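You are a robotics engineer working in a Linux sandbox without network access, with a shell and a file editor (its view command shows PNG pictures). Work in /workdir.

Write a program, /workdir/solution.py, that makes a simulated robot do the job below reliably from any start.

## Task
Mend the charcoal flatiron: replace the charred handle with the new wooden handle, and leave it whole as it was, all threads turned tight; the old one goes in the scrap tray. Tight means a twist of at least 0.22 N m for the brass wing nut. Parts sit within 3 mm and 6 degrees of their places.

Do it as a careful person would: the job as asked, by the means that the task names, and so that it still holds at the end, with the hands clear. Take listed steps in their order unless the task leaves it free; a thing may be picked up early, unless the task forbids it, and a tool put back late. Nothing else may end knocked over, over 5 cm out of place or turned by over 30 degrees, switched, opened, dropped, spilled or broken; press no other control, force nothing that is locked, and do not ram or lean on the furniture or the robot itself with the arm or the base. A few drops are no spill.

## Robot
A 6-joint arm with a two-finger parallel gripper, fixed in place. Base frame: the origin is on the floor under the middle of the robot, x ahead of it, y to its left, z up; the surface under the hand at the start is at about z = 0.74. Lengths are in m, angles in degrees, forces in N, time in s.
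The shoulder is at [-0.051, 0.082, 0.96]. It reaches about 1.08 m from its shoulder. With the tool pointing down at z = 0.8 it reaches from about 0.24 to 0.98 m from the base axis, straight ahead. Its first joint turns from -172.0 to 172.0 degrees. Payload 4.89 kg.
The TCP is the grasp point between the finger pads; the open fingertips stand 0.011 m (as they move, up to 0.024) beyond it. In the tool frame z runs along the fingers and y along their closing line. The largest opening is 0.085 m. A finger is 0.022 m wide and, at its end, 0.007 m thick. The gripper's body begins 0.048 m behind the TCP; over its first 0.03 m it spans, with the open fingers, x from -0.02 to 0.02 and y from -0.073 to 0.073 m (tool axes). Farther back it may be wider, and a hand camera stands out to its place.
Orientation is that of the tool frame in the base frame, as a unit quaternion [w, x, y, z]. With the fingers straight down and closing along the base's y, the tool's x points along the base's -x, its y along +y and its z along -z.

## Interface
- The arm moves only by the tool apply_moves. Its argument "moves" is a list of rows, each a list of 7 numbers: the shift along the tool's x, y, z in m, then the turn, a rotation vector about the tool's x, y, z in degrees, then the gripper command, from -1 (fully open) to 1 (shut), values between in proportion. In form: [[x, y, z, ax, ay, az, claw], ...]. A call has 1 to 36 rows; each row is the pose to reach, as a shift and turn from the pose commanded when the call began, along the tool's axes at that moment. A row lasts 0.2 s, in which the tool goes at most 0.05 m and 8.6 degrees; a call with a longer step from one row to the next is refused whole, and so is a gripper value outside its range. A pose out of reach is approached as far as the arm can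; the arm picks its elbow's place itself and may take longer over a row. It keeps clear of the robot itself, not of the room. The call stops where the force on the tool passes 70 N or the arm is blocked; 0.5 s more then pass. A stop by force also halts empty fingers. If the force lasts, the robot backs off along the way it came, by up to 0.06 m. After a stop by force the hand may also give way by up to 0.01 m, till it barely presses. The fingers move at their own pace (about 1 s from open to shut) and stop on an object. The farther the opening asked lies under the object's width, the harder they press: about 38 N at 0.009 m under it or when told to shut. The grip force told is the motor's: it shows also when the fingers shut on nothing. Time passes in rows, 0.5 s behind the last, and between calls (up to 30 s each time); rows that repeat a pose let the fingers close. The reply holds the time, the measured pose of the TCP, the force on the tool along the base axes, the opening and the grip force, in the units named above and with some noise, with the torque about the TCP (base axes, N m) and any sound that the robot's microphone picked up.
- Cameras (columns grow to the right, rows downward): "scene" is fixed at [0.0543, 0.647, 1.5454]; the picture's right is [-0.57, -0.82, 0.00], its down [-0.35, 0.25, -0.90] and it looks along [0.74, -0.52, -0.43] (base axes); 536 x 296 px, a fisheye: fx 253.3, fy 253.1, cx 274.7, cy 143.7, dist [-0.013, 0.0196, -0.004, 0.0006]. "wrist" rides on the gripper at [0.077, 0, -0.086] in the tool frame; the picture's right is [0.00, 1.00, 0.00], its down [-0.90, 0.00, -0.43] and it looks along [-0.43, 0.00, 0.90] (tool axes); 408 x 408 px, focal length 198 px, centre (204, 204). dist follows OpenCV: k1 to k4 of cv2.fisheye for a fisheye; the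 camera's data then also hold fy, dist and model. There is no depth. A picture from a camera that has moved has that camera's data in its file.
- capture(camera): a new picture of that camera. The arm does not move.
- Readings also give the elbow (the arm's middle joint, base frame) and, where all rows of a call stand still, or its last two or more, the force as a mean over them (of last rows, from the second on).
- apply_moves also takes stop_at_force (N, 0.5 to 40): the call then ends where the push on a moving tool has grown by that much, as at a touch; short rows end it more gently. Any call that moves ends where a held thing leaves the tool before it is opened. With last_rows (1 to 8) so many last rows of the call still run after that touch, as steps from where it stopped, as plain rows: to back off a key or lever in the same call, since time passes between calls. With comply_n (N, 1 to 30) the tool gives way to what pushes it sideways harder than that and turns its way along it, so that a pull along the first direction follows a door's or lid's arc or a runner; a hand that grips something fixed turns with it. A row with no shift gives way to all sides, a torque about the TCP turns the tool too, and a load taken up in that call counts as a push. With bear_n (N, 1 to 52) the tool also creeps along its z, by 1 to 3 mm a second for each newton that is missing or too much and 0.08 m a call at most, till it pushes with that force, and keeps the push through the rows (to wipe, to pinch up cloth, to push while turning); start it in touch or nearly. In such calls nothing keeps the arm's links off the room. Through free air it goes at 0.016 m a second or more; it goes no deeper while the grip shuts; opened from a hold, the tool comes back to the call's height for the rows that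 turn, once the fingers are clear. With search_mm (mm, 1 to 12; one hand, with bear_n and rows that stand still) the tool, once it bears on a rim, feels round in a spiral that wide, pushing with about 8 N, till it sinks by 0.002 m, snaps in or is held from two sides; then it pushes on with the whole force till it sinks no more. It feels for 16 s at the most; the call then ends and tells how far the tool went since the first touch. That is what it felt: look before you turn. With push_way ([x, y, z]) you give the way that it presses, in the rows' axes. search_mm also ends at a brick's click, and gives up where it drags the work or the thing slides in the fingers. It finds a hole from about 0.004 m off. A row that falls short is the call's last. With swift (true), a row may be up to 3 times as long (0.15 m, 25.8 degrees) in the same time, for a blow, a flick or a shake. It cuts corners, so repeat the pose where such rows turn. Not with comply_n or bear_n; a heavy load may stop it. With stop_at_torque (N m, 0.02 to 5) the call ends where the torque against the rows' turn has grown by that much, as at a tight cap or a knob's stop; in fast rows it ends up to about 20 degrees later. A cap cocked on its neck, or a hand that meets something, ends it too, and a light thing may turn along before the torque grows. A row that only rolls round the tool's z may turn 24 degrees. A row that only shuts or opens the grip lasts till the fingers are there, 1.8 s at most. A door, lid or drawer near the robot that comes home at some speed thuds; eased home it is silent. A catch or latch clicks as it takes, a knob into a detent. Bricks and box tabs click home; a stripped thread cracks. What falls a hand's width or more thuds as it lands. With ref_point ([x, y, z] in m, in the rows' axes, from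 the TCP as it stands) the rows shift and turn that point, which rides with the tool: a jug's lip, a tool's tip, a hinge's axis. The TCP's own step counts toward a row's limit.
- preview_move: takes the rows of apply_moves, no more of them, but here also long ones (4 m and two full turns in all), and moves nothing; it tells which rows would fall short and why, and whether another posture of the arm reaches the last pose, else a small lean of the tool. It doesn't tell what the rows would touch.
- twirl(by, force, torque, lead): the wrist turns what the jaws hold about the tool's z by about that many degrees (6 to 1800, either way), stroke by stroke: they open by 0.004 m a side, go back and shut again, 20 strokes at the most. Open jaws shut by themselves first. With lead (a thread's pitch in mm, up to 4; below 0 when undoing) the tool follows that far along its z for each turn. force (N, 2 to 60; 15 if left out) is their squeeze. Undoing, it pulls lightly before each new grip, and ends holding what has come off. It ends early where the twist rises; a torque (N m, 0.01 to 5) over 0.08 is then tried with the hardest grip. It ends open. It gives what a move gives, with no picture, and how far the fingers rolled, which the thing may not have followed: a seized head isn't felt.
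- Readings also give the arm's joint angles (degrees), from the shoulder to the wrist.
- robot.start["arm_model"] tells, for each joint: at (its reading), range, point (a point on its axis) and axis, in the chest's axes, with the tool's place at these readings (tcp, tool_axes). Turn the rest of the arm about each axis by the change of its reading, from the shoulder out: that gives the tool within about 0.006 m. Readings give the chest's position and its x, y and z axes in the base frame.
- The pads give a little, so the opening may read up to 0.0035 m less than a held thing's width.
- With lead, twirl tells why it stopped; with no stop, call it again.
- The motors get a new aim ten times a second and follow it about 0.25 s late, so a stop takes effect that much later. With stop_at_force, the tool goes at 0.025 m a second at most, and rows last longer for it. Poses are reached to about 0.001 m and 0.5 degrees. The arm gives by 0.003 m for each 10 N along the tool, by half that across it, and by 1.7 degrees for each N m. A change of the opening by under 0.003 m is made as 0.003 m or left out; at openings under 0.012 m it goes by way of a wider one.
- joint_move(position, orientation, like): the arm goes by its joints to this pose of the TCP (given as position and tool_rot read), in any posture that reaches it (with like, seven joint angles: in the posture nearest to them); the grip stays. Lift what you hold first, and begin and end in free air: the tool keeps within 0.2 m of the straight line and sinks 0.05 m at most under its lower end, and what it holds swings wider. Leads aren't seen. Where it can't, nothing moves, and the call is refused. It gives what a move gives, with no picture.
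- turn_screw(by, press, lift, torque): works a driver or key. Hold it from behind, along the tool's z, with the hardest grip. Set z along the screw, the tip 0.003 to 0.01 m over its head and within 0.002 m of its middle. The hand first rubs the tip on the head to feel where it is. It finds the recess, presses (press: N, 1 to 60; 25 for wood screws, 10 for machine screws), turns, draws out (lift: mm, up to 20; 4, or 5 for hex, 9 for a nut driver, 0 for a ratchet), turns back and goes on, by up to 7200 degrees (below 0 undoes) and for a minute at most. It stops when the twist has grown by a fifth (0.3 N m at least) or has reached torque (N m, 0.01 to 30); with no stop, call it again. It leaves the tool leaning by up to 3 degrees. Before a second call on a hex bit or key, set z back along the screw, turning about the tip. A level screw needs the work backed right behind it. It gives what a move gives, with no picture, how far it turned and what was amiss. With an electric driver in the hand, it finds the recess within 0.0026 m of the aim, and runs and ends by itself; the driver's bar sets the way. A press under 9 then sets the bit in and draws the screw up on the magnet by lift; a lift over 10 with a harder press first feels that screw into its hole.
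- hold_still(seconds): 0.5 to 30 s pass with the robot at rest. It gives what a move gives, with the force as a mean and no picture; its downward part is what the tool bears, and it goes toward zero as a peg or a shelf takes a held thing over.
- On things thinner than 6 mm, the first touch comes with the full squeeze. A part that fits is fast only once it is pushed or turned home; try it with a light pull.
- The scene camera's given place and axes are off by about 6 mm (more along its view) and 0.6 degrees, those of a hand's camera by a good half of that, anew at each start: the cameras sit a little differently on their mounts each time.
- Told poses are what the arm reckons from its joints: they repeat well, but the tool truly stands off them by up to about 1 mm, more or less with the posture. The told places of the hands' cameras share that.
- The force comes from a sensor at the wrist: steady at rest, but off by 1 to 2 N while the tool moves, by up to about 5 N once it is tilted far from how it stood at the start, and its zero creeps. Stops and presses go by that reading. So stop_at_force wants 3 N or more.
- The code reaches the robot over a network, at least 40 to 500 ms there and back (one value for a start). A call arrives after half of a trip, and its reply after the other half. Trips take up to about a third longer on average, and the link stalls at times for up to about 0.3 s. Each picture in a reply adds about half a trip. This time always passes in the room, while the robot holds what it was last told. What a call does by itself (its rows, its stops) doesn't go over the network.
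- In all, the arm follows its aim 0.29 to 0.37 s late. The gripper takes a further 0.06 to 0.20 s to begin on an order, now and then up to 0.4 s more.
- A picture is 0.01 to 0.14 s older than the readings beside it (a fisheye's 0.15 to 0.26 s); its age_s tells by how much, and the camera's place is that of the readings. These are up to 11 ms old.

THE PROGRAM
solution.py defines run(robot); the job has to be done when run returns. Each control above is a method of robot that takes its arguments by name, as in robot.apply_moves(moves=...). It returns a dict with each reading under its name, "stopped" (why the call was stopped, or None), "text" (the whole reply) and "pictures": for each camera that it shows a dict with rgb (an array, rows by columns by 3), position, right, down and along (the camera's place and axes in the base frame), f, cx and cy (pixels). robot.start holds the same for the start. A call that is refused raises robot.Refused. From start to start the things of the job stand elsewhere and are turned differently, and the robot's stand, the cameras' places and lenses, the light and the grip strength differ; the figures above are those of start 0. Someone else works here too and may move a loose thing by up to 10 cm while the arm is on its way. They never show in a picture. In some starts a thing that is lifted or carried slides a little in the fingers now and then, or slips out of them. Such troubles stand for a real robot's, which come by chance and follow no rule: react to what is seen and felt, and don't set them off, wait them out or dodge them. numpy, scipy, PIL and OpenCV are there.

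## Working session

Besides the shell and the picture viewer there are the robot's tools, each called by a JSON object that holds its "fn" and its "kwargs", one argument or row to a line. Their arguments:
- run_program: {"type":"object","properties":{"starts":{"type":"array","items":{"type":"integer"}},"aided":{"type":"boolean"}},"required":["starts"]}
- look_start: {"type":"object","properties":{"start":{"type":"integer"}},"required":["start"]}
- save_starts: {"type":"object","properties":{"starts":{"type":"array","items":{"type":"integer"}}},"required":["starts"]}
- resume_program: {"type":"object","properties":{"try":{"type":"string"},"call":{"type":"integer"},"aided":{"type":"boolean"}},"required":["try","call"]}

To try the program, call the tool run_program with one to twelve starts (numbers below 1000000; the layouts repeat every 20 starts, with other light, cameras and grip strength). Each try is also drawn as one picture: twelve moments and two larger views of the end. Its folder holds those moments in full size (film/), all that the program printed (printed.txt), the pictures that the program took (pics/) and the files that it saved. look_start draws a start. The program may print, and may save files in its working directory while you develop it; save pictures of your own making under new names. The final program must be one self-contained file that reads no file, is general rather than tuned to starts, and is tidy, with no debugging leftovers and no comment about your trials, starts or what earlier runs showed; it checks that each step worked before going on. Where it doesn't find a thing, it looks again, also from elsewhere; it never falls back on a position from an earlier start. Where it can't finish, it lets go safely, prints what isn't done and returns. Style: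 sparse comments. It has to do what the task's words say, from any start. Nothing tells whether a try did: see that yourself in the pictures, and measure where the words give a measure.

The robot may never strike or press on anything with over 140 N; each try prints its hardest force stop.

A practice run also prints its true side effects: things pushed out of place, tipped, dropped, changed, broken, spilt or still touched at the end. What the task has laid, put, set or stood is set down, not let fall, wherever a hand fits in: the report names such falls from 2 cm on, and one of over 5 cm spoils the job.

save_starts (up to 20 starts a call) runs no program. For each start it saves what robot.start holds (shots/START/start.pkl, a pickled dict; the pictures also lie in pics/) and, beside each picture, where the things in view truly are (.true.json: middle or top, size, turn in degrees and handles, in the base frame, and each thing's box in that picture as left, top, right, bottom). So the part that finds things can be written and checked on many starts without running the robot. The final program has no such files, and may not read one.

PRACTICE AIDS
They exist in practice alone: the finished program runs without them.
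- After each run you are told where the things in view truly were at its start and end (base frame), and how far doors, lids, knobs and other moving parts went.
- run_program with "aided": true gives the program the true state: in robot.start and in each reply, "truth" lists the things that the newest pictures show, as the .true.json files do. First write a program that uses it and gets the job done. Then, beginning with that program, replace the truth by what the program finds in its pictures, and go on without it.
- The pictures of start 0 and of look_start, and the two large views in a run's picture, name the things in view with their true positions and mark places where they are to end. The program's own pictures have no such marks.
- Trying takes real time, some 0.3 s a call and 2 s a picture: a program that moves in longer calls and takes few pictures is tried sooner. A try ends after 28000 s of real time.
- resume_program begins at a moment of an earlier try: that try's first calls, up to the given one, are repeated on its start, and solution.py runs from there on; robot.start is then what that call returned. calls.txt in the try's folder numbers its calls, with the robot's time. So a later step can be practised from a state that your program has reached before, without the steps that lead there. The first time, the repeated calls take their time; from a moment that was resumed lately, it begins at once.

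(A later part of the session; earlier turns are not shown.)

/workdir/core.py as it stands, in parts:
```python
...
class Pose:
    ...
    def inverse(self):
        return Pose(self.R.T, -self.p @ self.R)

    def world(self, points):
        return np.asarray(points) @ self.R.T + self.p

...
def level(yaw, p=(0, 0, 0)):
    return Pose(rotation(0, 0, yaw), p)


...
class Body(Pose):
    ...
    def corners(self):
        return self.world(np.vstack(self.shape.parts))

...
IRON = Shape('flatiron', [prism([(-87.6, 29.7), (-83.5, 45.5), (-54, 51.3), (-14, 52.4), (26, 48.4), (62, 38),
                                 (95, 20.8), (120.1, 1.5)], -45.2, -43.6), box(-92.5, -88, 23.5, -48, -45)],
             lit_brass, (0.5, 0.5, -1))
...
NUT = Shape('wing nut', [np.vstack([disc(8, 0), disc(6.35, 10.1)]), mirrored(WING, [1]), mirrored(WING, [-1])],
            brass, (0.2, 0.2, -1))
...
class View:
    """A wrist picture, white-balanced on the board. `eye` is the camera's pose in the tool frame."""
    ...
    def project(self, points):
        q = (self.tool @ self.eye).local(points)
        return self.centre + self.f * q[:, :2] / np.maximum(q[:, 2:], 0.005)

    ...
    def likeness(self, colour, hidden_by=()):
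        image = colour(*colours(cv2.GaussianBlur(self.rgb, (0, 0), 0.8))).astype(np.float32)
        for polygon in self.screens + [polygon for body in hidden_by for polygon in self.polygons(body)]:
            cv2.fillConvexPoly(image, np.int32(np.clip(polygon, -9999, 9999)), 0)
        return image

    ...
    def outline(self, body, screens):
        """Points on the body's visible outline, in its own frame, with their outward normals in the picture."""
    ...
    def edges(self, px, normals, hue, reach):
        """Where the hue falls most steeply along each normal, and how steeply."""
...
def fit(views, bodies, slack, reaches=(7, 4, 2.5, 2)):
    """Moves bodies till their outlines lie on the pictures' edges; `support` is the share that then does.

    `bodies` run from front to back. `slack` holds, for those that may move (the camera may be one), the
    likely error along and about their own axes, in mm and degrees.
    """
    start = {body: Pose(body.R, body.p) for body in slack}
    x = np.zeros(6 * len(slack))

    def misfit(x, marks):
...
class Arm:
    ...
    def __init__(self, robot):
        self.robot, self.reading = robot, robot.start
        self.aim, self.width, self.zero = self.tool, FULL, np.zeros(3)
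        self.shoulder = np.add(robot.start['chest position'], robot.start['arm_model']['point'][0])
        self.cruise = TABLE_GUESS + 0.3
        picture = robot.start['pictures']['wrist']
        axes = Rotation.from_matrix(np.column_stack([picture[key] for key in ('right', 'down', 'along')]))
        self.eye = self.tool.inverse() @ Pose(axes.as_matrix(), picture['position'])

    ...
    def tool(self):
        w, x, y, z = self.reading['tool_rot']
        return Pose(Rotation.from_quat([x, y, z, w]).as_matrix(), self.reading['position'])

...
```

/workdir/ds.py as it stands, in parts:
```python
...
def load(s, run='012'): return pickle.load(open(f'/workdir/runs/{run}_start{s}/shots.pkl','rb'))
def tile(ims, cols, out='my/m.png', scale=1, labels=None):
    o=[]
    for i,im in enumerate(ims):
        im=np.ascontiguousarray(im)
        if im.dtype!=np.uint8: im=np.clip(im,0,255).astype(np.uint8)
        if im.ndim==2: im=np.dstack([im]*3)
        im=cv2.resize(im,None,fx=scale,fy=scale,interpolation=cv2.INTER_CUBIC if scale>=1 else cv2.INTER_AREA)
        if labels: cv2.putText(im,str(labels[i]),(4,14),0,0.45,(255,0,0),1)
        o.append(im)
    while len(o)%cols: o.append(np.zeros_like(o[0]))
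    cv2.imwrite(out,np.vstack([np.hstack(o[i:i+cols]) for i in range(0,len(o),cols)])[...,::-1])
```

```bash
cd /workdir && cut -c1-220 runs/013_start0/log.txt | sed -n 231,300p; grep -h "fit wing nut" runs/013_start{1,7,14}/log.txt | cut -c1-120 | head -60
```

```text
      fit new handle p[425.5 654.5 906. ] y179.7 t1.6 s0.80  TRUE d[-0.2 -0.7 -1.6] y180.0 t3
      held [-0.2  0.7 27.7] [-1.000e-01  1.791e+02 -4.300e+00]
      iron flatiron p[426.3 654.3 872. ] y179.9 t0.0 s0.96  TRUE d[-0.5 -0.7  3.2] y0.0 t0 | tray scrap tray p[656.5 651.1 752. ] y0.0 t0.0 s0.00
#197 t412 fit_new_handle.move p[426.1 654.2 928.4] y179.8 l0.3 j-129 F[ 0.3 -0.5 -0.1] M-0.02 o27.9 g37
#198 t416 fit_new_handle.touch.move p[426.4 654.7 897.9] y179.8 l0.3 j-129 F[ 0.1 -0.6  5.8] M-0.01 o27.9 g38 stopped in row 19: force
#199 t418 fit_new_handle.move p[426.4 654.7 897.9] y179.8 l0.3 j-129 F[ 0.1 -0.3  1.4] M0.0 o27.9 g37
#200 t419 fit_new_handle.jaws p[426.5 654.7 897.9] y179.8 l0.3 j-129 F[ 0.2 -0.3  1.4] M-0.01 o46.8 g0
#201 t421 fit_new_handle.look_from.travel.rise.move p[426.6 655.  951.9] y179.8 l0.4 j-129 F[ 0.  -0.3 -0.2] M-0.04 o46.8 g0
#202 t422 fit_new_handle.look_from.travel.roll p[426.5 655.  951.8] y91.6 l0.3 j-41 F[ 0.4 -0.5 -0.4] M-0.03 o46.8 g0
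#203 t424 fit_new_handle.look_from.travel.move p[426.5 614.1 961.8] y89.8 l0.4 j-42 F[0.1 0.1 0.2] M-0.02 o84.9 g0
#205 SHOT 26 fit_new_handle.look_from.look
#206 t427 fit_new_handle.look_from.travel.move p[426.4 723.9 961.7] y89.8 l0.2 j-36 F[-0.4 -0.7  0.1] M-0.02 o84.9 g0
#208 SHOT 27 fit_new_handle.look_from.look
      iron flatiron p[426.4 654.7 872. ] y180.0 t0.0 s0.96  TRUE d[-0.4 -0.3  3.2] y0.0 t0 | tray scrap tray p[656.5 651.1 752. ] y0.0 t0.0 s0.00
      fit new handle p[426.4 655.1 871.4] y179.8 t1.0 s0.77  TRUE d[-0.6 -0.1 -0.2] y180.0 t0
#209 t430 <lambda>.fit_nut.survey.overview.look_from.travel.move p[ 426.2  624.2 1040.4] y89.8 l0.4 j-41 F[ 0.1 -0.2  0.3] M-0.02 o84.9 g0
#211 SHOT 28 <lambda>.fit_nut.survey.overview.look_from.look
      fit work board p[420.6 644.7 752. ] y-0.1 t0.0 s0.95  TRUE d[ 0.6 -0.3  6. ] y0.0 t0
      fit wing nut p[372.  544.7 752.1] y172.8 t1.0 s0.64  TRUE d[-0.  -0.4 -0.1] y-1.0 t0
      iron flatiron p[426.1 654.4 872. ] y-180.0 t0.0 s0.92  TRUE d[-0.7 -0.6  3.2] y0.0 t0 | tray scrap tray p[656.8 651.1 752. ] y0.0 t0.0 s0.00
#212 t434 <lambda>.fit_nut.look_at_stud.look_from.travel.move p[494.6 654.3 951.9] y89.8 l0.3 j-43 F[-0.4  0.   0.1] M-0.01 o46.8 g0
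#213 t436 <lambda>.fit_nut.look_at_stud.look_from.travel.move p[493.7 654.6 942.7] y89.8 l0.3 j-43 F[ 0.3 -0.3  0.4] M0.0 o46.8 g0
#215 SHOT 29 <lambda>.fit_nut.look_at_stud.look_from.look
      iron flatiron p[426.5 654.7 872. ] y-179.9 t0.0 s0.93  TRUE d[-0.3 -0.3  3.2] y0.0 t0 | tray scrap tray p[656.8 651.1 752. ] y0.0 t0.0 s0.00
      fit wing nut p[494.4 654.8 887.1] y-5.1 t0.0 s0.13  TRUE d[122.4 108.8 121. ] y-1.0 t1
#216 t438 <lambda>.fit_nut.take_nut.overviews.survey.overview.look_from.travel.rise.move p[493.6 654.7 952.3] y89.8 l0.3 j-43 F[-0.2 -0.6 -0.2] M-0.03 o46.8 g0
#217 t440 <lambda>.fit_nut.take_nut.overviews.survey.overview.look_from.travel.move p[ 426.1  624.4 1040.3] y90.3 l0.3 j-41 F[-0.2 -0.4 -0.1] M-0.02 o84.9 g0
#219 SHOT 30 <lambda>.fit_nut.take_nut.overviews.survey.overview.look_from.look
      fit work board p[420.5 645.  752. ] y-0.1 t0.0 s0.97  TRUE d[ 0.5 -0.   6. ] y0.0 t0
      fit wing nut p[371.4 545.2 752.7] y173.6 t2.1 s0.53  TRUE d[-0.3  0.   0.5] y-1.0 t0
      iron flatiron p[426.2 654.7 872. ] y-180.0 t0.0 s0.92  TRUE d[-0.6 -0.3  3.2] y0.0 t0 | tray scrap tray p[656.9 651.4 752. ] y0.0 t0.0 s0.00
      fit wing nut p[371.4 545.2 752.7] y173.6 t2.1 s0.53  TRUE d[-0.3  0.   0.5] y-1.0 t0
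#220 t445 <lambda>.fit_nut.take_nut.take.travel.move p[371.2 544.5 951.4] y83.7 l0.0 j-36 F[ 0.   0.3 -0.2] M0.0 o46.8 g0
#221 t447 <lambda>.fit_nut.take_nut.take.travel.move p[371.2 546.  830.4] y83.7 l0.1 j-36 F[-0.5 -0.3  0.6] M0.0 o46.8 g0
#223 SHOT 31 <lambda>.fit_nut.take_nut.take.look
      fit wing nut p[371.8 544.4 752. ] y178.2 t0.0 s0.48  TRUE d[-0.2 -0.6 -0.1] y-1.0 t0
!!!! MISHAP fit_nut the wing nut has moved
#224 t450 withdraw.jaws p[371.2 546.  830.6] y83.7 l0.2 j-36 F[-0.4 -0.3  0.5] M-0.01 o46.8 g0
#225 t452 withdraw.rise.move p[371.4 544.9 952.2] y83.7 l0.0 j-36 F[-0.4  0.1  0.4] M-0.03 o46.8 g0
#226 t453 <lambda>.fit_nut.survey.overview.look_from.travel.move p[ 426.2  624.3 1039.8] y89.7 l0.3 j-41 F[-0.2 -0.1 -0.3] M-0.03 o84.9 g0
#228 SHOT 32 <lambda>.fit_nut.survey.overview.look_from.look
      fit work board p[419.8 644.8 752. ] y-0.2 t0.0 s0.95  TRUE d[-0.2 -0.2  6. ] y0.0 t0
      fit wing nut p[371.  545.  752.9] y172.1 t2.6 s0.59  TRUE d[-0.8 -0.3  0.7] y-1.0 t0
      iron flatiron p[425.9 654.6 872. ] y179.9 t0.0 s0.91  TRUE d[-0.9 -0.4  3.2] y0.0 t0 | tray scrap tray p[656.6 651.3 752. ] y0.0 t0.0 s0.00
#229 t458 <lambda>.fit_nut.look_at_stud.look_from.travel.move p[494.4 655.1 952.1] y90.2 l0.2 j-44 F[-0.4  0.   0.3] M-0.01 o46.8 g0
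#230 t459 <lambda>.fit_nut.look_at_stud.look_from.travel.move p[493.8 654.6 942.2] y89.7 l0.4 j-43 F[ 0.2 -0.3  0.6] M-0.01 o46.8 g0
#232 SHOT 33 <lambda>.fit_nut.look_at_stud.look_from.look
      iron flatiron p[426.  654.5 872. ] y-179.9 t0.0 s0.94  TRUE d[-0.8 -0.5  3.2] y0.0 t0 | tray scrap tray p[656.6 651.3 752. ] y0.0 t0.0 s0.00
      fit wing nut p[494.  654.6 887.4] y176.8 t0.0 s0.14  TRUE d[122.  108.6 121.2] y-1.0 t1
#233 t462 <lambda>.fit_nut.take_nut.overviews.survey.overview.look_from.travel.rise.move p[494.  654.9 952.8] y89.7 l0.4 j-43 F[ 0.  -0.6 -0.9] M-0.02 o46.8 g0
#234 t464 <lambda>.fit_nut.take_nut.overviews.survey.overview.look_from.travel.move p[ 425.4  624.6 1040.3] y90.2 l0.2 j-41 F[ 0.7 -0.1  0. ] M-0.03 o84.9 g0
#236 SHOT 34 <lambda>.fit_nut.take_nut.overviews.survey.overview.look_from.look
      fit work board p[419.9 644.8 752. ] y-0.1 t0.0 s0.98  TRUE d[-0.1 -0.2  6. ] y0.0 t0
      fit wing nut p[371.2 544.6 752.9] y171.6 t1.3 s0.59  TRUE d[-0.7 -0.6  0.8] y-1.0 t0
      iron flatiron p[425.8 654.3 872. ] y-180.0 t0.0 s0.92  TRUE d[-1.  -0.7  3.2] y0.0 t0 | tray scrap tray p[656.5 651.  752. ] y0.0 t0.0 s0.00
      fit wing nut p[371.2 544.6 752.9] y171.6 t1.3 s0.59  TRUE d[-0.7 -0.6  0.8] y-1.0 t0
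#237 t470 <lambda>.fit_nut.take_nut.take.travel.move p[371.3 544.7 951.5] y81.7 l0.3 j-34 F[0.1 0.2 0.2] M-0.02 o46.8 g0
#238 t472 <lambda>.fit_nut.take_nut.take.travel.move p[370.6 545.2 830.1] y81.6 l0.2 j-34 F[ 0.  -0.4  0.8] M-0.01 o46.8 g0
#240 SHOT 35 <lambda>.fit_nut.take_nut.take.look
      fit wing nut p[371.5 543.9 752. ] y178.1 t0.0 s0.47  TRUE d[-0.5 -1.1 -0.1] y-1.0 t0
!!!! MISHAP fit_nut the wing nut has moved
#241 t474 withdraw.jaws p[370.6 545.2 830.4] y81.6 l0.2 j-34 F[-0.1 -0.2  0.8] M-0.01 o46.8 g0
#242 t476 withdraw.rise.move p[371.1 544.5 951.9] y81.6 l0.2 j-34 F[0.1 0.1 0.2] M-0.03 o46.8 g0
#243 t478 <lambda>.fit_nut.survey.overview.look_from.travel.move p[ 425.8  624.3 1040.5] y89.8 l0.1 j-41 F[ 0.2 -0.5 -0.1] M-0.04 o84.9 g0
#245 SHOT 36 <lambda>.fit_nut.survey.overview.look_from.look
      fit work board p[419.9 645.1 752. ] y-0.1 t0.0 s0.97  TRUE d[-0.1  0.1  6. ] y0.0 t0
      fit wing nut p[371.2 545.2 752.7] y173.0 t1.6 s0.59  TRUE d[-0.6 -0.   0.5] y-1.0 t0
      iron flatiron p[425.9 654.8 872. ] y-179.9 t0.0 s0.92  TRUE d[-0.9 -0.2  3.2] y0.0 t0 | tray scrap tray p[656.6 651.5 752. ] y0.0 t0.0 s0.00
#246 t482 <lambda>.fit_nut.look_at_stud.look_from.travel.move p[493.9 655.1 952. ] y89.8 l0.3 j-43 F[ 0.  -0.7  0.2] M-0.01 o46.8 g0
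#247 t484 <lambda>.fit_nut.look_at_stud.look_from.travel.move p[494.3 654.5 942. ] y89.8 l0.1 j-43 F[-0.1  0.1  0.3] M-0.01 o46.8 g0
      fit wing nut p[ 444.  -645.1  886.7] y179.5 t0.0 s0.68  TRUE d[-0.  -0.1 -1.4] y0.0 t0
      fit wing nut p[ 444.  -645.3  886.7] y-138.5 t0.0 s0.60  TRUE d[-0.  -0.3 -1.5] y41.0 t0
      fit wing nut p[ 443.8 -645.4  922.7] y-138.7 t0.6 s0.85  TRUE d[-0.3 -0.5 -2.4] y41.0 t1
      fit wing nut p[ 276.5 -555.4  749.9] y170.4 t3.8 s0.42  TRUE d[ 2.  -0.8 -2.2] y-1.0 t0
      fit wing nut p[ 307.7 -645.4  886.3] y179.6 t0.0 s0.73  TRUE d[-0.3 -0.4 -1.8] y0.0 t0
      fit wing nut p[ 307.8 -645.2  886.2] y-137.4 t0.0 s0.70  TRUE d[-0.2 -0.2 -2. ] y41.0 t0
      fit wing nut p[ 307.9 -646.1  922.4] y-138.6 t1.4 s0.83  TRUE d[-0.2 -0.3 -2.7] y40.0 t0
      fit wing nut p[ 307.2 -645.3  923.6] y-138.5 t3.1 s0.87  TRUE d[-0.7  0.3 -1.6] y40.0 t0
      fit wing nut p[ 273.7 -554.3  752.7] y2.5 t2.8 s0.58  TRUE d[-1.2  0.3  0.5] y-1.0 t0
      fit wing nut p[ 274.2 -554.   752.9] y174.4 t4.3 s0.55  TRUE d[ -0.6  -0.7 -13.3] y-2.0 t1
      fit wing nut p[ 274.  -555.1  751.9] y169.2 t4.7 s0.45  TRUE d[ -1.   -1.8 -14.3] y-2.0 t1
      fit wing nut p[ 444.4 -645.4  886.7] y-128.5 t0.0 s0.13  TRUE d[169.4 -91.4 120.5] y-2.0 t1
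      fit wing nut p[ 273.3 -553.9  751. ] y9.3 t3.6 s0.61  TRUE d[-2.   1.5 -1.2] y-1.0 t0
      fit wing nut p[ 273.3 -553.9  751. ] y9.3 t3.6 s0.61  TRUE d[-2.   1.5 -1.2] y-1.0 t0
      fit wing nut p[ 274.8 -554.6  751.4] y-0.6 t0.0 s0.48  TRUE d[-0.2  0.4 -0.8] y-1.0 t0
      fit wing nut p[ 274.1 -554.7  751.7] y6.4 t2.7 s0.56  TRUE d[-1.3  0.4 -0.5] y-1.0 t0
      fit wing nut p[ 444.3 -645.2  886.8] y-17.6 t0.0 s0.11  TRUE d[169.3 -91.2 120.6] y-2.0 t1
      fit wing nut p[ 273.4 -555.   751.9] y169.2 t5.3 s0.53  TRUE d[ -1.4  -1.8 -14.3] y-2.0 t1
      fit wing nut p[ 273.4 -555.   751.9] y169.2 t5.3 s0.53  TRUE d[ -1.4  -1.8 -14.3] y-2.0 t1
      fit wing nut p[ 274.9 -554.4  751.4] y178.7 t0.0 s0.54  TRUE d[-0.1  0.6 -0.8] y-1.0 t0
      fit wing nut p[ 273.9 -554.   751. ] y13.5 t7.5 s0.52  TRUE d[ -1.2   1.1 -15.2] y-2.0 t1
      fit wing nut p[ 443.9 -645.2  886.5] y-134.6 t0.0 s0.13  TRUE d[168.9 -91.2 120.4] y-2.0 t1
      fit wing nut p[ 273.6 -554.1  751.6] y9.0 t2.3 s0.52  TRUE d[-1.6  1.2 -0.6] y-1.0 t0
      fit wing nut p[ 273.6 -554.1  751.6] y9.0 t2.3 s0.52  TRUE d[-1.6  1.2 -0.6] y-1.0 t0
      fit wing nut p[ 274.9 -554.4  751.4] y-0.9 t0.0 s0.49  TRUE d[-0.1  0.6 -0.8] y-1.0 t0
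      fit wing nut p[ 274.1 -553.9  752.8] y2.1 t2.6 s0.62  TRUE d[-0.9  0.7  0.6] y-1.0 t0
      fit wing nut p[ 444.3 -645.1  886.5] y-126.1 t0.0 s0.12  TRUE d[169.3 -91.1 120.4] y-2.0 t1
      fit wing nut p[ 273.9 -553.8  751.9] y4.7 t2.7 s0.44  TRUE d[-1.4  0.9 -0.3] y-1.0 t0
      fit wing nut p[ 273.9 -553.8  751.9] y4.7 t2.7 s0.44  TRUE d[-1.4  0.9 -0.3] y-1.0 t0
      fit wing nut p[ 276.2 -555.6  752.3] y165.0 t1.3 s0.50  TRUE d[  1.4  -1.7 -13.9] y-2.0 t1
      fit wing nut p[ 275.5 -555.   750.2] y0.1 t2.2 s0.57  TRUE d[ 0.8  0.2 -1.9] y-1.0 t0
      fit wing nut p[ 274.7 -554.4  751.4] y-0.8 t0.0 s0.50  TRUE d[-0.3  0.6 -0.8] y-1.0 t0
      fit wing nut p[ 273.5 -553.7  751.3] y14.0 t6.2 s0.45  TRUE d[-1.7  2.3 -0.9] y-1.0 t0
      fit wing nut p[ 444.4 -645.1  886.5] y-130.5 t0.0 s0.13  TRUE d[169.4 -91.1 120.4] y-2.0 t1
      fit wing nut p[ 274.  -554.5  751.9] y7.6 t2.2 s0.48  TRUE d[-1.3  0.7 -0.3] y-1.0 t0
      fit wing nut p[ 274.  -554.5  751.9] y7.6 t2.2 s0.48  TRUE d[-1.3  0.7 -0.3] y-1.0 t0
      fit wing nut p[ 276.2 -555.4  752.1] y172.8 t2.0 s0.50  TRUE d[  1.1  -1.1 -14.1] y-2.0 t1
      fit wing nut p[ 275.4 -555.   751.1] y-1.4 t3.1 s0.59  TRUE d[ 0.4  0.4 -1.1] y-1.0 t0
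      fit wing nut p[ 274.7 -554.3  751.4] y-0.4 t0.0 s0.57  TRUE d[-0.3  0.7 -0.8] y-1.0 t0
      fit wing nut p[ 443.9 -645.6  906.6] y28.1 t0.7 s0.42  TRUE d[-0.1  0.3 -1.6] y28.0 t0
      fit wing nut p[ 444.1 -646.   905.9] y28.1 t0.4 s0.43  TRUE d[ 0.1 -0.1 -2.2] y28.0 t0
      fit wing nut p[ 273.6 -554.9  752. ] y174.8 t3.6 s0.55  TRUE d[ -0.6  -0.4 -14.1] y-1.0 t1
      fit wing nut p[ 444.4 -645.2  886.8] y-125.4 t0.0 s0.12  TRUE d[170.4 -90.2 120.6] y-1.0 t1
      fit wing nut p[ 273.3 -554.8  750.9] y10.8 t2.3 s0.42  TRUE d[ -0.8   0.5 -15.2] y-1.0 t1
      fit wing nut p[ 273.3 -554.8  750.9] y10.8 t2.3 s0.42  TRUE d[ -0.8   0.5 -15.2] y-1.0 t1
      fit wing nut p[ 275.5 -555.7  752. ] y174.1 t4.4 s0.55  TRUE d[ 2.  -1.2 -0.2] y0.0 t0
      fit wing nut p[ 274.  -554.8  751.4] y179.4 t0.0 s0.49  TRUE d[-0.   0.2 -0.8] y0.0 t0
      fit wing nut p[ 273.7 -554.8  751.9] y10.5 t2.0 s0.42  TRUE d[ -0.2   0.5 -14.2] y-1.0 t1
      fit wing nut p[ 444.2 -645.2  886.8] y-20.0 t0.0 s0.13  TRUE d[170.2 -90.2 120.7] y-1.0 t1
      fit wing nut p[ 273.4 -554.8  751.1] y10.4 t1.3 s0.45  TRUE d[ -0.7   0.4 -15.1] y-1.0 t1
      fit wing nut p[ 273.4 -554.8  751.1] y10.4 t1.3 s0.45  TRUE d[ -0.7   0.4 -15.1] y-1.0 t1
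      fit wing nut p[ 275.9 -555.3  752.6] y174.6 t3.2 s0.45  TRUE d[ 1.9 -0.8  0.4] y0.0 t0
      fit wing nut p[ 274.7 -555.3  751.4] y-0.7 t2.7 s0.57  TRUE d[ 0.7  0.1 -0.8] y0.0 t0
      fit wing nut p[ 274.  -554.8  751.4] y-0.5 t0.0 s0.54  TRUE d[ 0.   0.2 -0.8] y0.0 t0
      fit wing nut p[ 451.8 1058.4  753.7] y114.4 t0.1 s0.41  TRUE d[  43.8  353.4 -134.5] y0.0 t0
      fit wing nut p[ 324.9 1059.   752.6] y126.2 t1.9 s0.52  TRUE d[ -83.   353.7 -135.6] y0.0 t0
      fit wing nut p[ 392.8 1059.8  752.6] y156.0 t0.8 s0.23  TRUE d[ -15.3  354.9 -135.5] y0.0 t0
      fit wing nut p[ 512.7 1059.2  753. ] y67.3 t1.1 s0.29  TRUE d[ -31.5  354.1 -135.2] y0.0 t0
      fit wing nut p[544.2 705.1 887.8] y-0.5 t0.0 s0.76  TRUE d[ 0.2  0.1 -0.4] y0.0 t0
      fit wing nut p[544.1 705.2 886.9] y-137.6 t0.0 s0.65  TRUE d[ 0.1  0.2 -1.2] y41.0 t0
```

View /workdir/runs/013_start0/film.png

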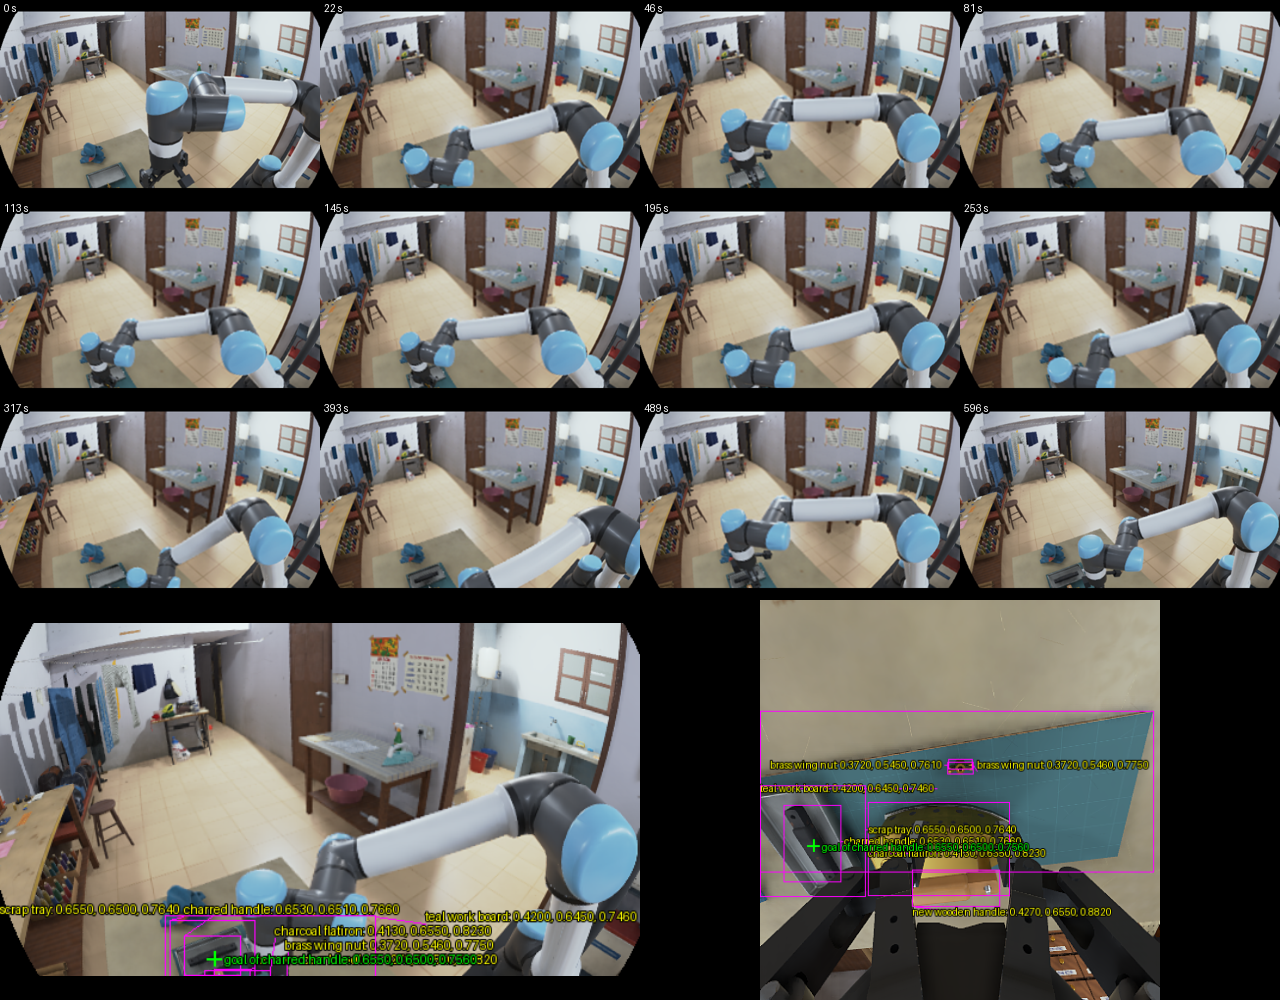

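```bash
cd /workdir && cat > dv.py <<'E'
import pickle, numpy as np, cv2, importlib
from core import *
import core
def load(run):
    d=pickle.load(open(f'runs/{run}/shots.pkl','rb')); return d
def view(d,i):
    x=d['shots'][i]; w,a,b,c=x['tool_rot']
    tool=Pose(Rotation.from_quat([a,b,c,w]).as_matrix(),x['position'])
    if d['eyes']: eye=Pose(d['eyes'][0][0],d['eyes'][0][1])
    else:
        p=x['pictures']['wrist']; eye=tool.inverse()@Pose(np.column_stack([p[k] for k in('right','down','along')]),p['position'])
    return View(x['pictures']['wrist'],tool,x['opening'],eye)
def iron(d): return Body(IRON,Pose(d['eyes'][0][2],d['eyes'][0][3]))
def truth(d,i,name): return [t for t in d['shots'][i]['truth'] if name in t['name'] and 'centre' in t]
def crop(v,bodies,c=None,half=40,k=8,pts=True,raw=None):
    im=np.clip(v.rgb if raw is None else raw,0,255).astype(np.uint8)
    if im.ndim==2: im=np.dstack([im]*3)
    if c is None: c=v.project(bodies[0].corners()).mean(0)
    x0,y0=int(c[0]-half),int(c[1]-half)
    M=np.float32([[k,0,-x0*k+(k-1)/2],[0,k,-y0*k+(k-1)/2]])
    out=cv2.warpAffine(im,M,(2*half*k,2*half*k),flags=cv2.INTER_NEAREST)
    for b in bodies:
        p,n=v.outline(b,v.screens)
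        if len(p)==0: continue
        px=v.project(b.world(p)); f,s=v.edges(px,n,b.shape.hue,2)
        for q,ff,nn,ss in zip(px,f,n,s):
            ok=ss>14 and abs((ff-q)@nn)<0.7
            cv2.circle(out,tuple(np.int32(q*k+M[:,2])),2,(0,255,0) if ok else (255,0,0) if ss>14 else (255,0,255),-1)
    return out
def tile(ims,cols=3,name='my/m.png'):
    h=max(i.shape[0] for i in ims); w=max(i.shape[1] for i in ims); rows=-(-len(ims)//cols)
    o=np.zeros((rows*h,cols*w,3),np.uint8)
    for k,i in enumerate(ims): o[k//cols*h:k//cols*h+i.shape[0],k%cols*w:k%cols*w+i.shape[1]]=i
    cv2.imwrite(name,o[...,::-1])
E
grep -n "SHOT" runs/013_start1/log.txt | sed -n 8,16p; grep -B3 "not made out" runs/013_start1/log.txt | cut -c1-150; grep -B8 "not made out" runs/013_start1/log.txt | grep SHOT
cat > t1.py <<'E'
from dv import *
ims=[]
for run,idx in (('013_start0',11),('013_start1',11),('013_start7',11),('013_start14',11)):
    d=load(run); 
    idx=[i for i,s in enumerate(d['shots']) if 'remove_nut.survey' in s['tag']][-1]
    v=view(d,idx)
    t=min(truth(d,idx,'nut'),key=lambda t:t['centre'][2]); b=Body(NUT,level(t['yaw'],np.array(t['centre'])-[0,0,.0092]))
    fit([v],[b],{b:(3,3,0,0,0,0)}); print(b.support)
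    ims.append(crop(v,[b],half=20,k=8))
    ims.append(crop(v,[],c=v.project(b.corners()).mean(0),half=20,k=8))
    ims.append(crop(v,[],c=v.project(b.corners()).mean(0),half=20,k=8,raw=v.rgb@NUT.hue*2+200))
    ims.append(crop(v,[],c=v.project(b.corners()).mean(0),half=20,k=8,raw=v.likeness(brass)*255))
tile(ims,4)
E
python3 t1.py
```

```text
25:#28 SHOT 7 calibrate.look_from.look
36:#38 SHOT 8 <lambda>.remove_nut.survey.overview.look_from.look
44:#42 SHOT 9 <lambda>.remove_nut.look_at_stud.look_from.look
50:#47 SHOT 10 <lambda>.remove_nut.let_go_and_look.look
82:#78 SHOT 11 <lambda>.remove_nut.look_at_held.look
95:#90 SHOT 12 <lambda>.remove_nut.survey.overview.look_from.look
104:#94 SHOT 13 <lambda>.remove_nut.look_at_stud.look_from.look
110:#99 SHOT 14 <lambda>.remove_nut.let_go_and_look.look
142:#130 SHOT 15 <lambda>.remove_nut.look_at_held.look
#314 SHOT 53 <lambda>.fit_nut.start_nut.look_at_held.look
      fit wing nut p[ 443.9 -645.6  906.6] y28.1 t0.7 s0.42  TRUE d[-0.1  0.3 -1.6] y28.0 t0
      fit wing nut p[ 444.1 -646.   905.9] y28.1 t0.4 s0.43  TRUE d[ 0.1 -0.1 -2.2] y28.0 t0
!!!! MISHAP look_at_held the wing nut was not made out in the fingers
      held [ 0.4  0.2 28.8] [127.2 127.   -0. ]
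!!!! MISHAP fit_nut the wing nut was not made out in the fingers
#314 SHOT 53 <lambda>.fit_nut.start_nut.look_at_held.look
0.42424242424242425
0.53125
0.45454545454545453
0.42424242424242425
```

View /workdir/my/m.png

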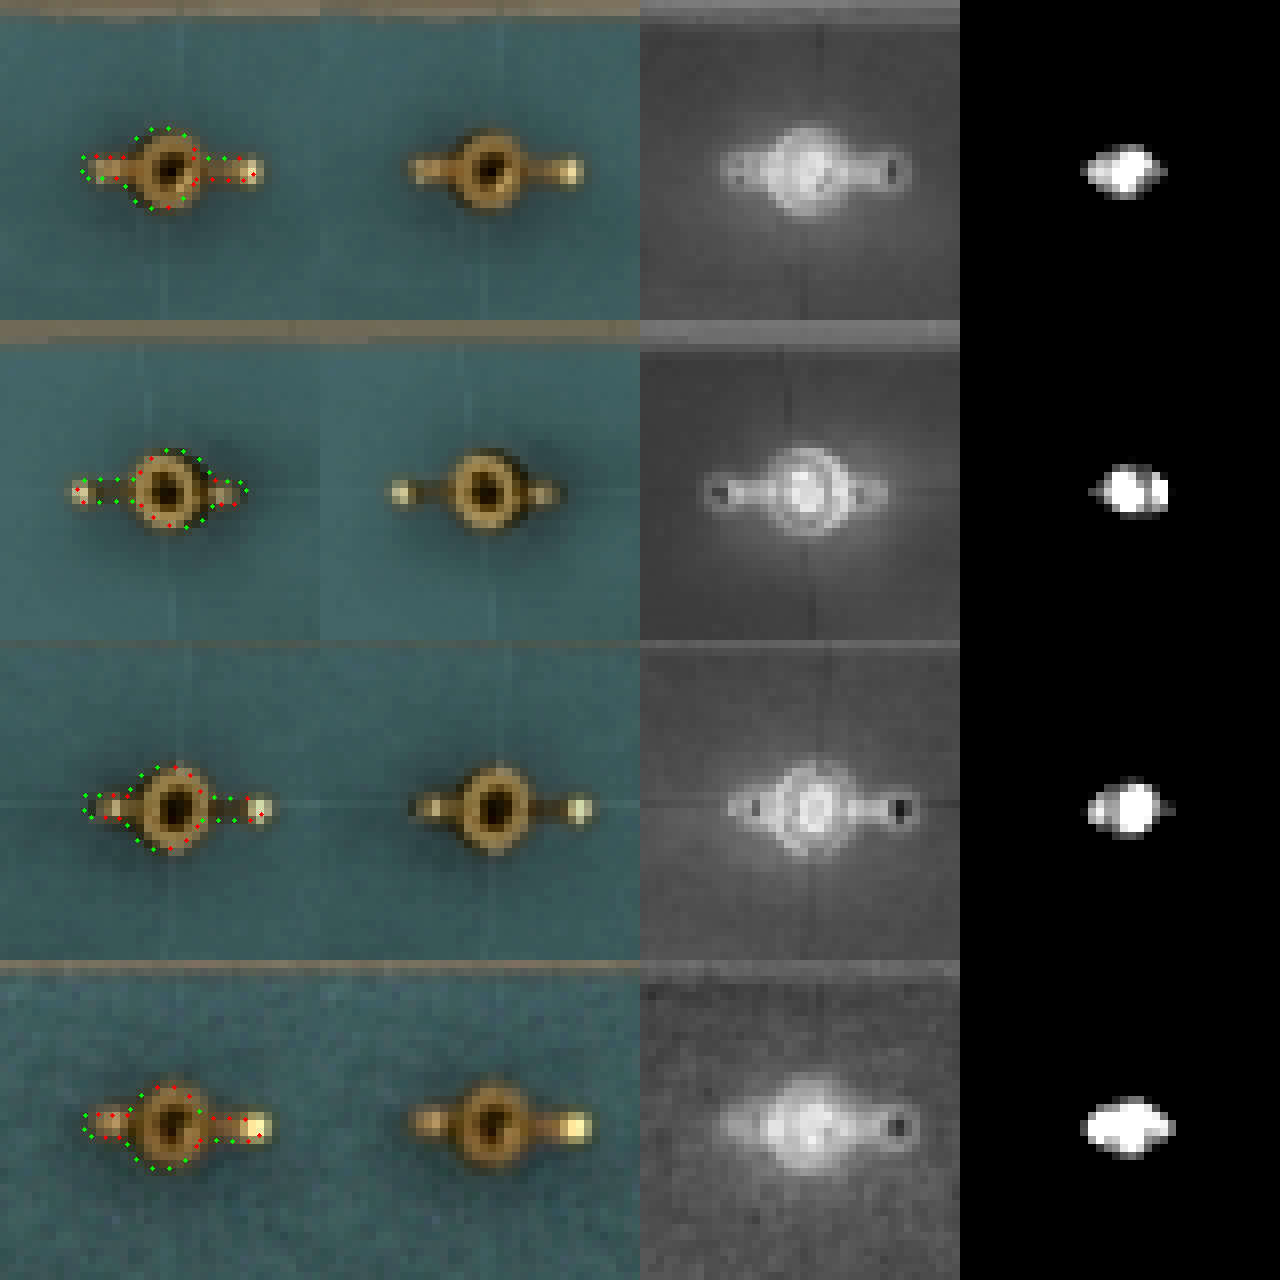

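```bash
cd /workdir && cat > t1.py <<'E'
from dv import *
ims=[]
d=load('013_start1')
for idx in (9,10,11,53,52):
    v=view(d,idx); print(d['shots'][idx]['tag'])
    t=min(truth(d,idx,'nut'),key=lambda t:np.linalg.norm(np.array(t['centre'])-v.tool.p)); b=Body(NUT,level(t['yaw'],np.array(t['centre'])-[0,0,.0092]))
    fit([v],[b],{b:(1,1,1,0,0,1)},(3,2,2)); print(b.support)
    c=v.project(b.corners()).mean(0)
    ims.append(crop(v,[b],half=50,k=4))
    ims.append(crop(v,[],c=c,half=50,k=4,raw=v.rgb@NUT.hue*2+160))
tile(ims,4)
E
python3 t1.py
```

```text
<lambda>.remove_nut.look_at_stud.look_from.look
0.6666666666666666
<lambda>.remove_nut.let_go_and_look.look
0.6
<lambda>.remove_nut.look_at_held.look
0.85
<lambda>.fit_nut.start_nut.look_at_held.look
0.47619047619047616
<lambda>.fit_nut.take_nut.take.look
0.4262295081967213
```

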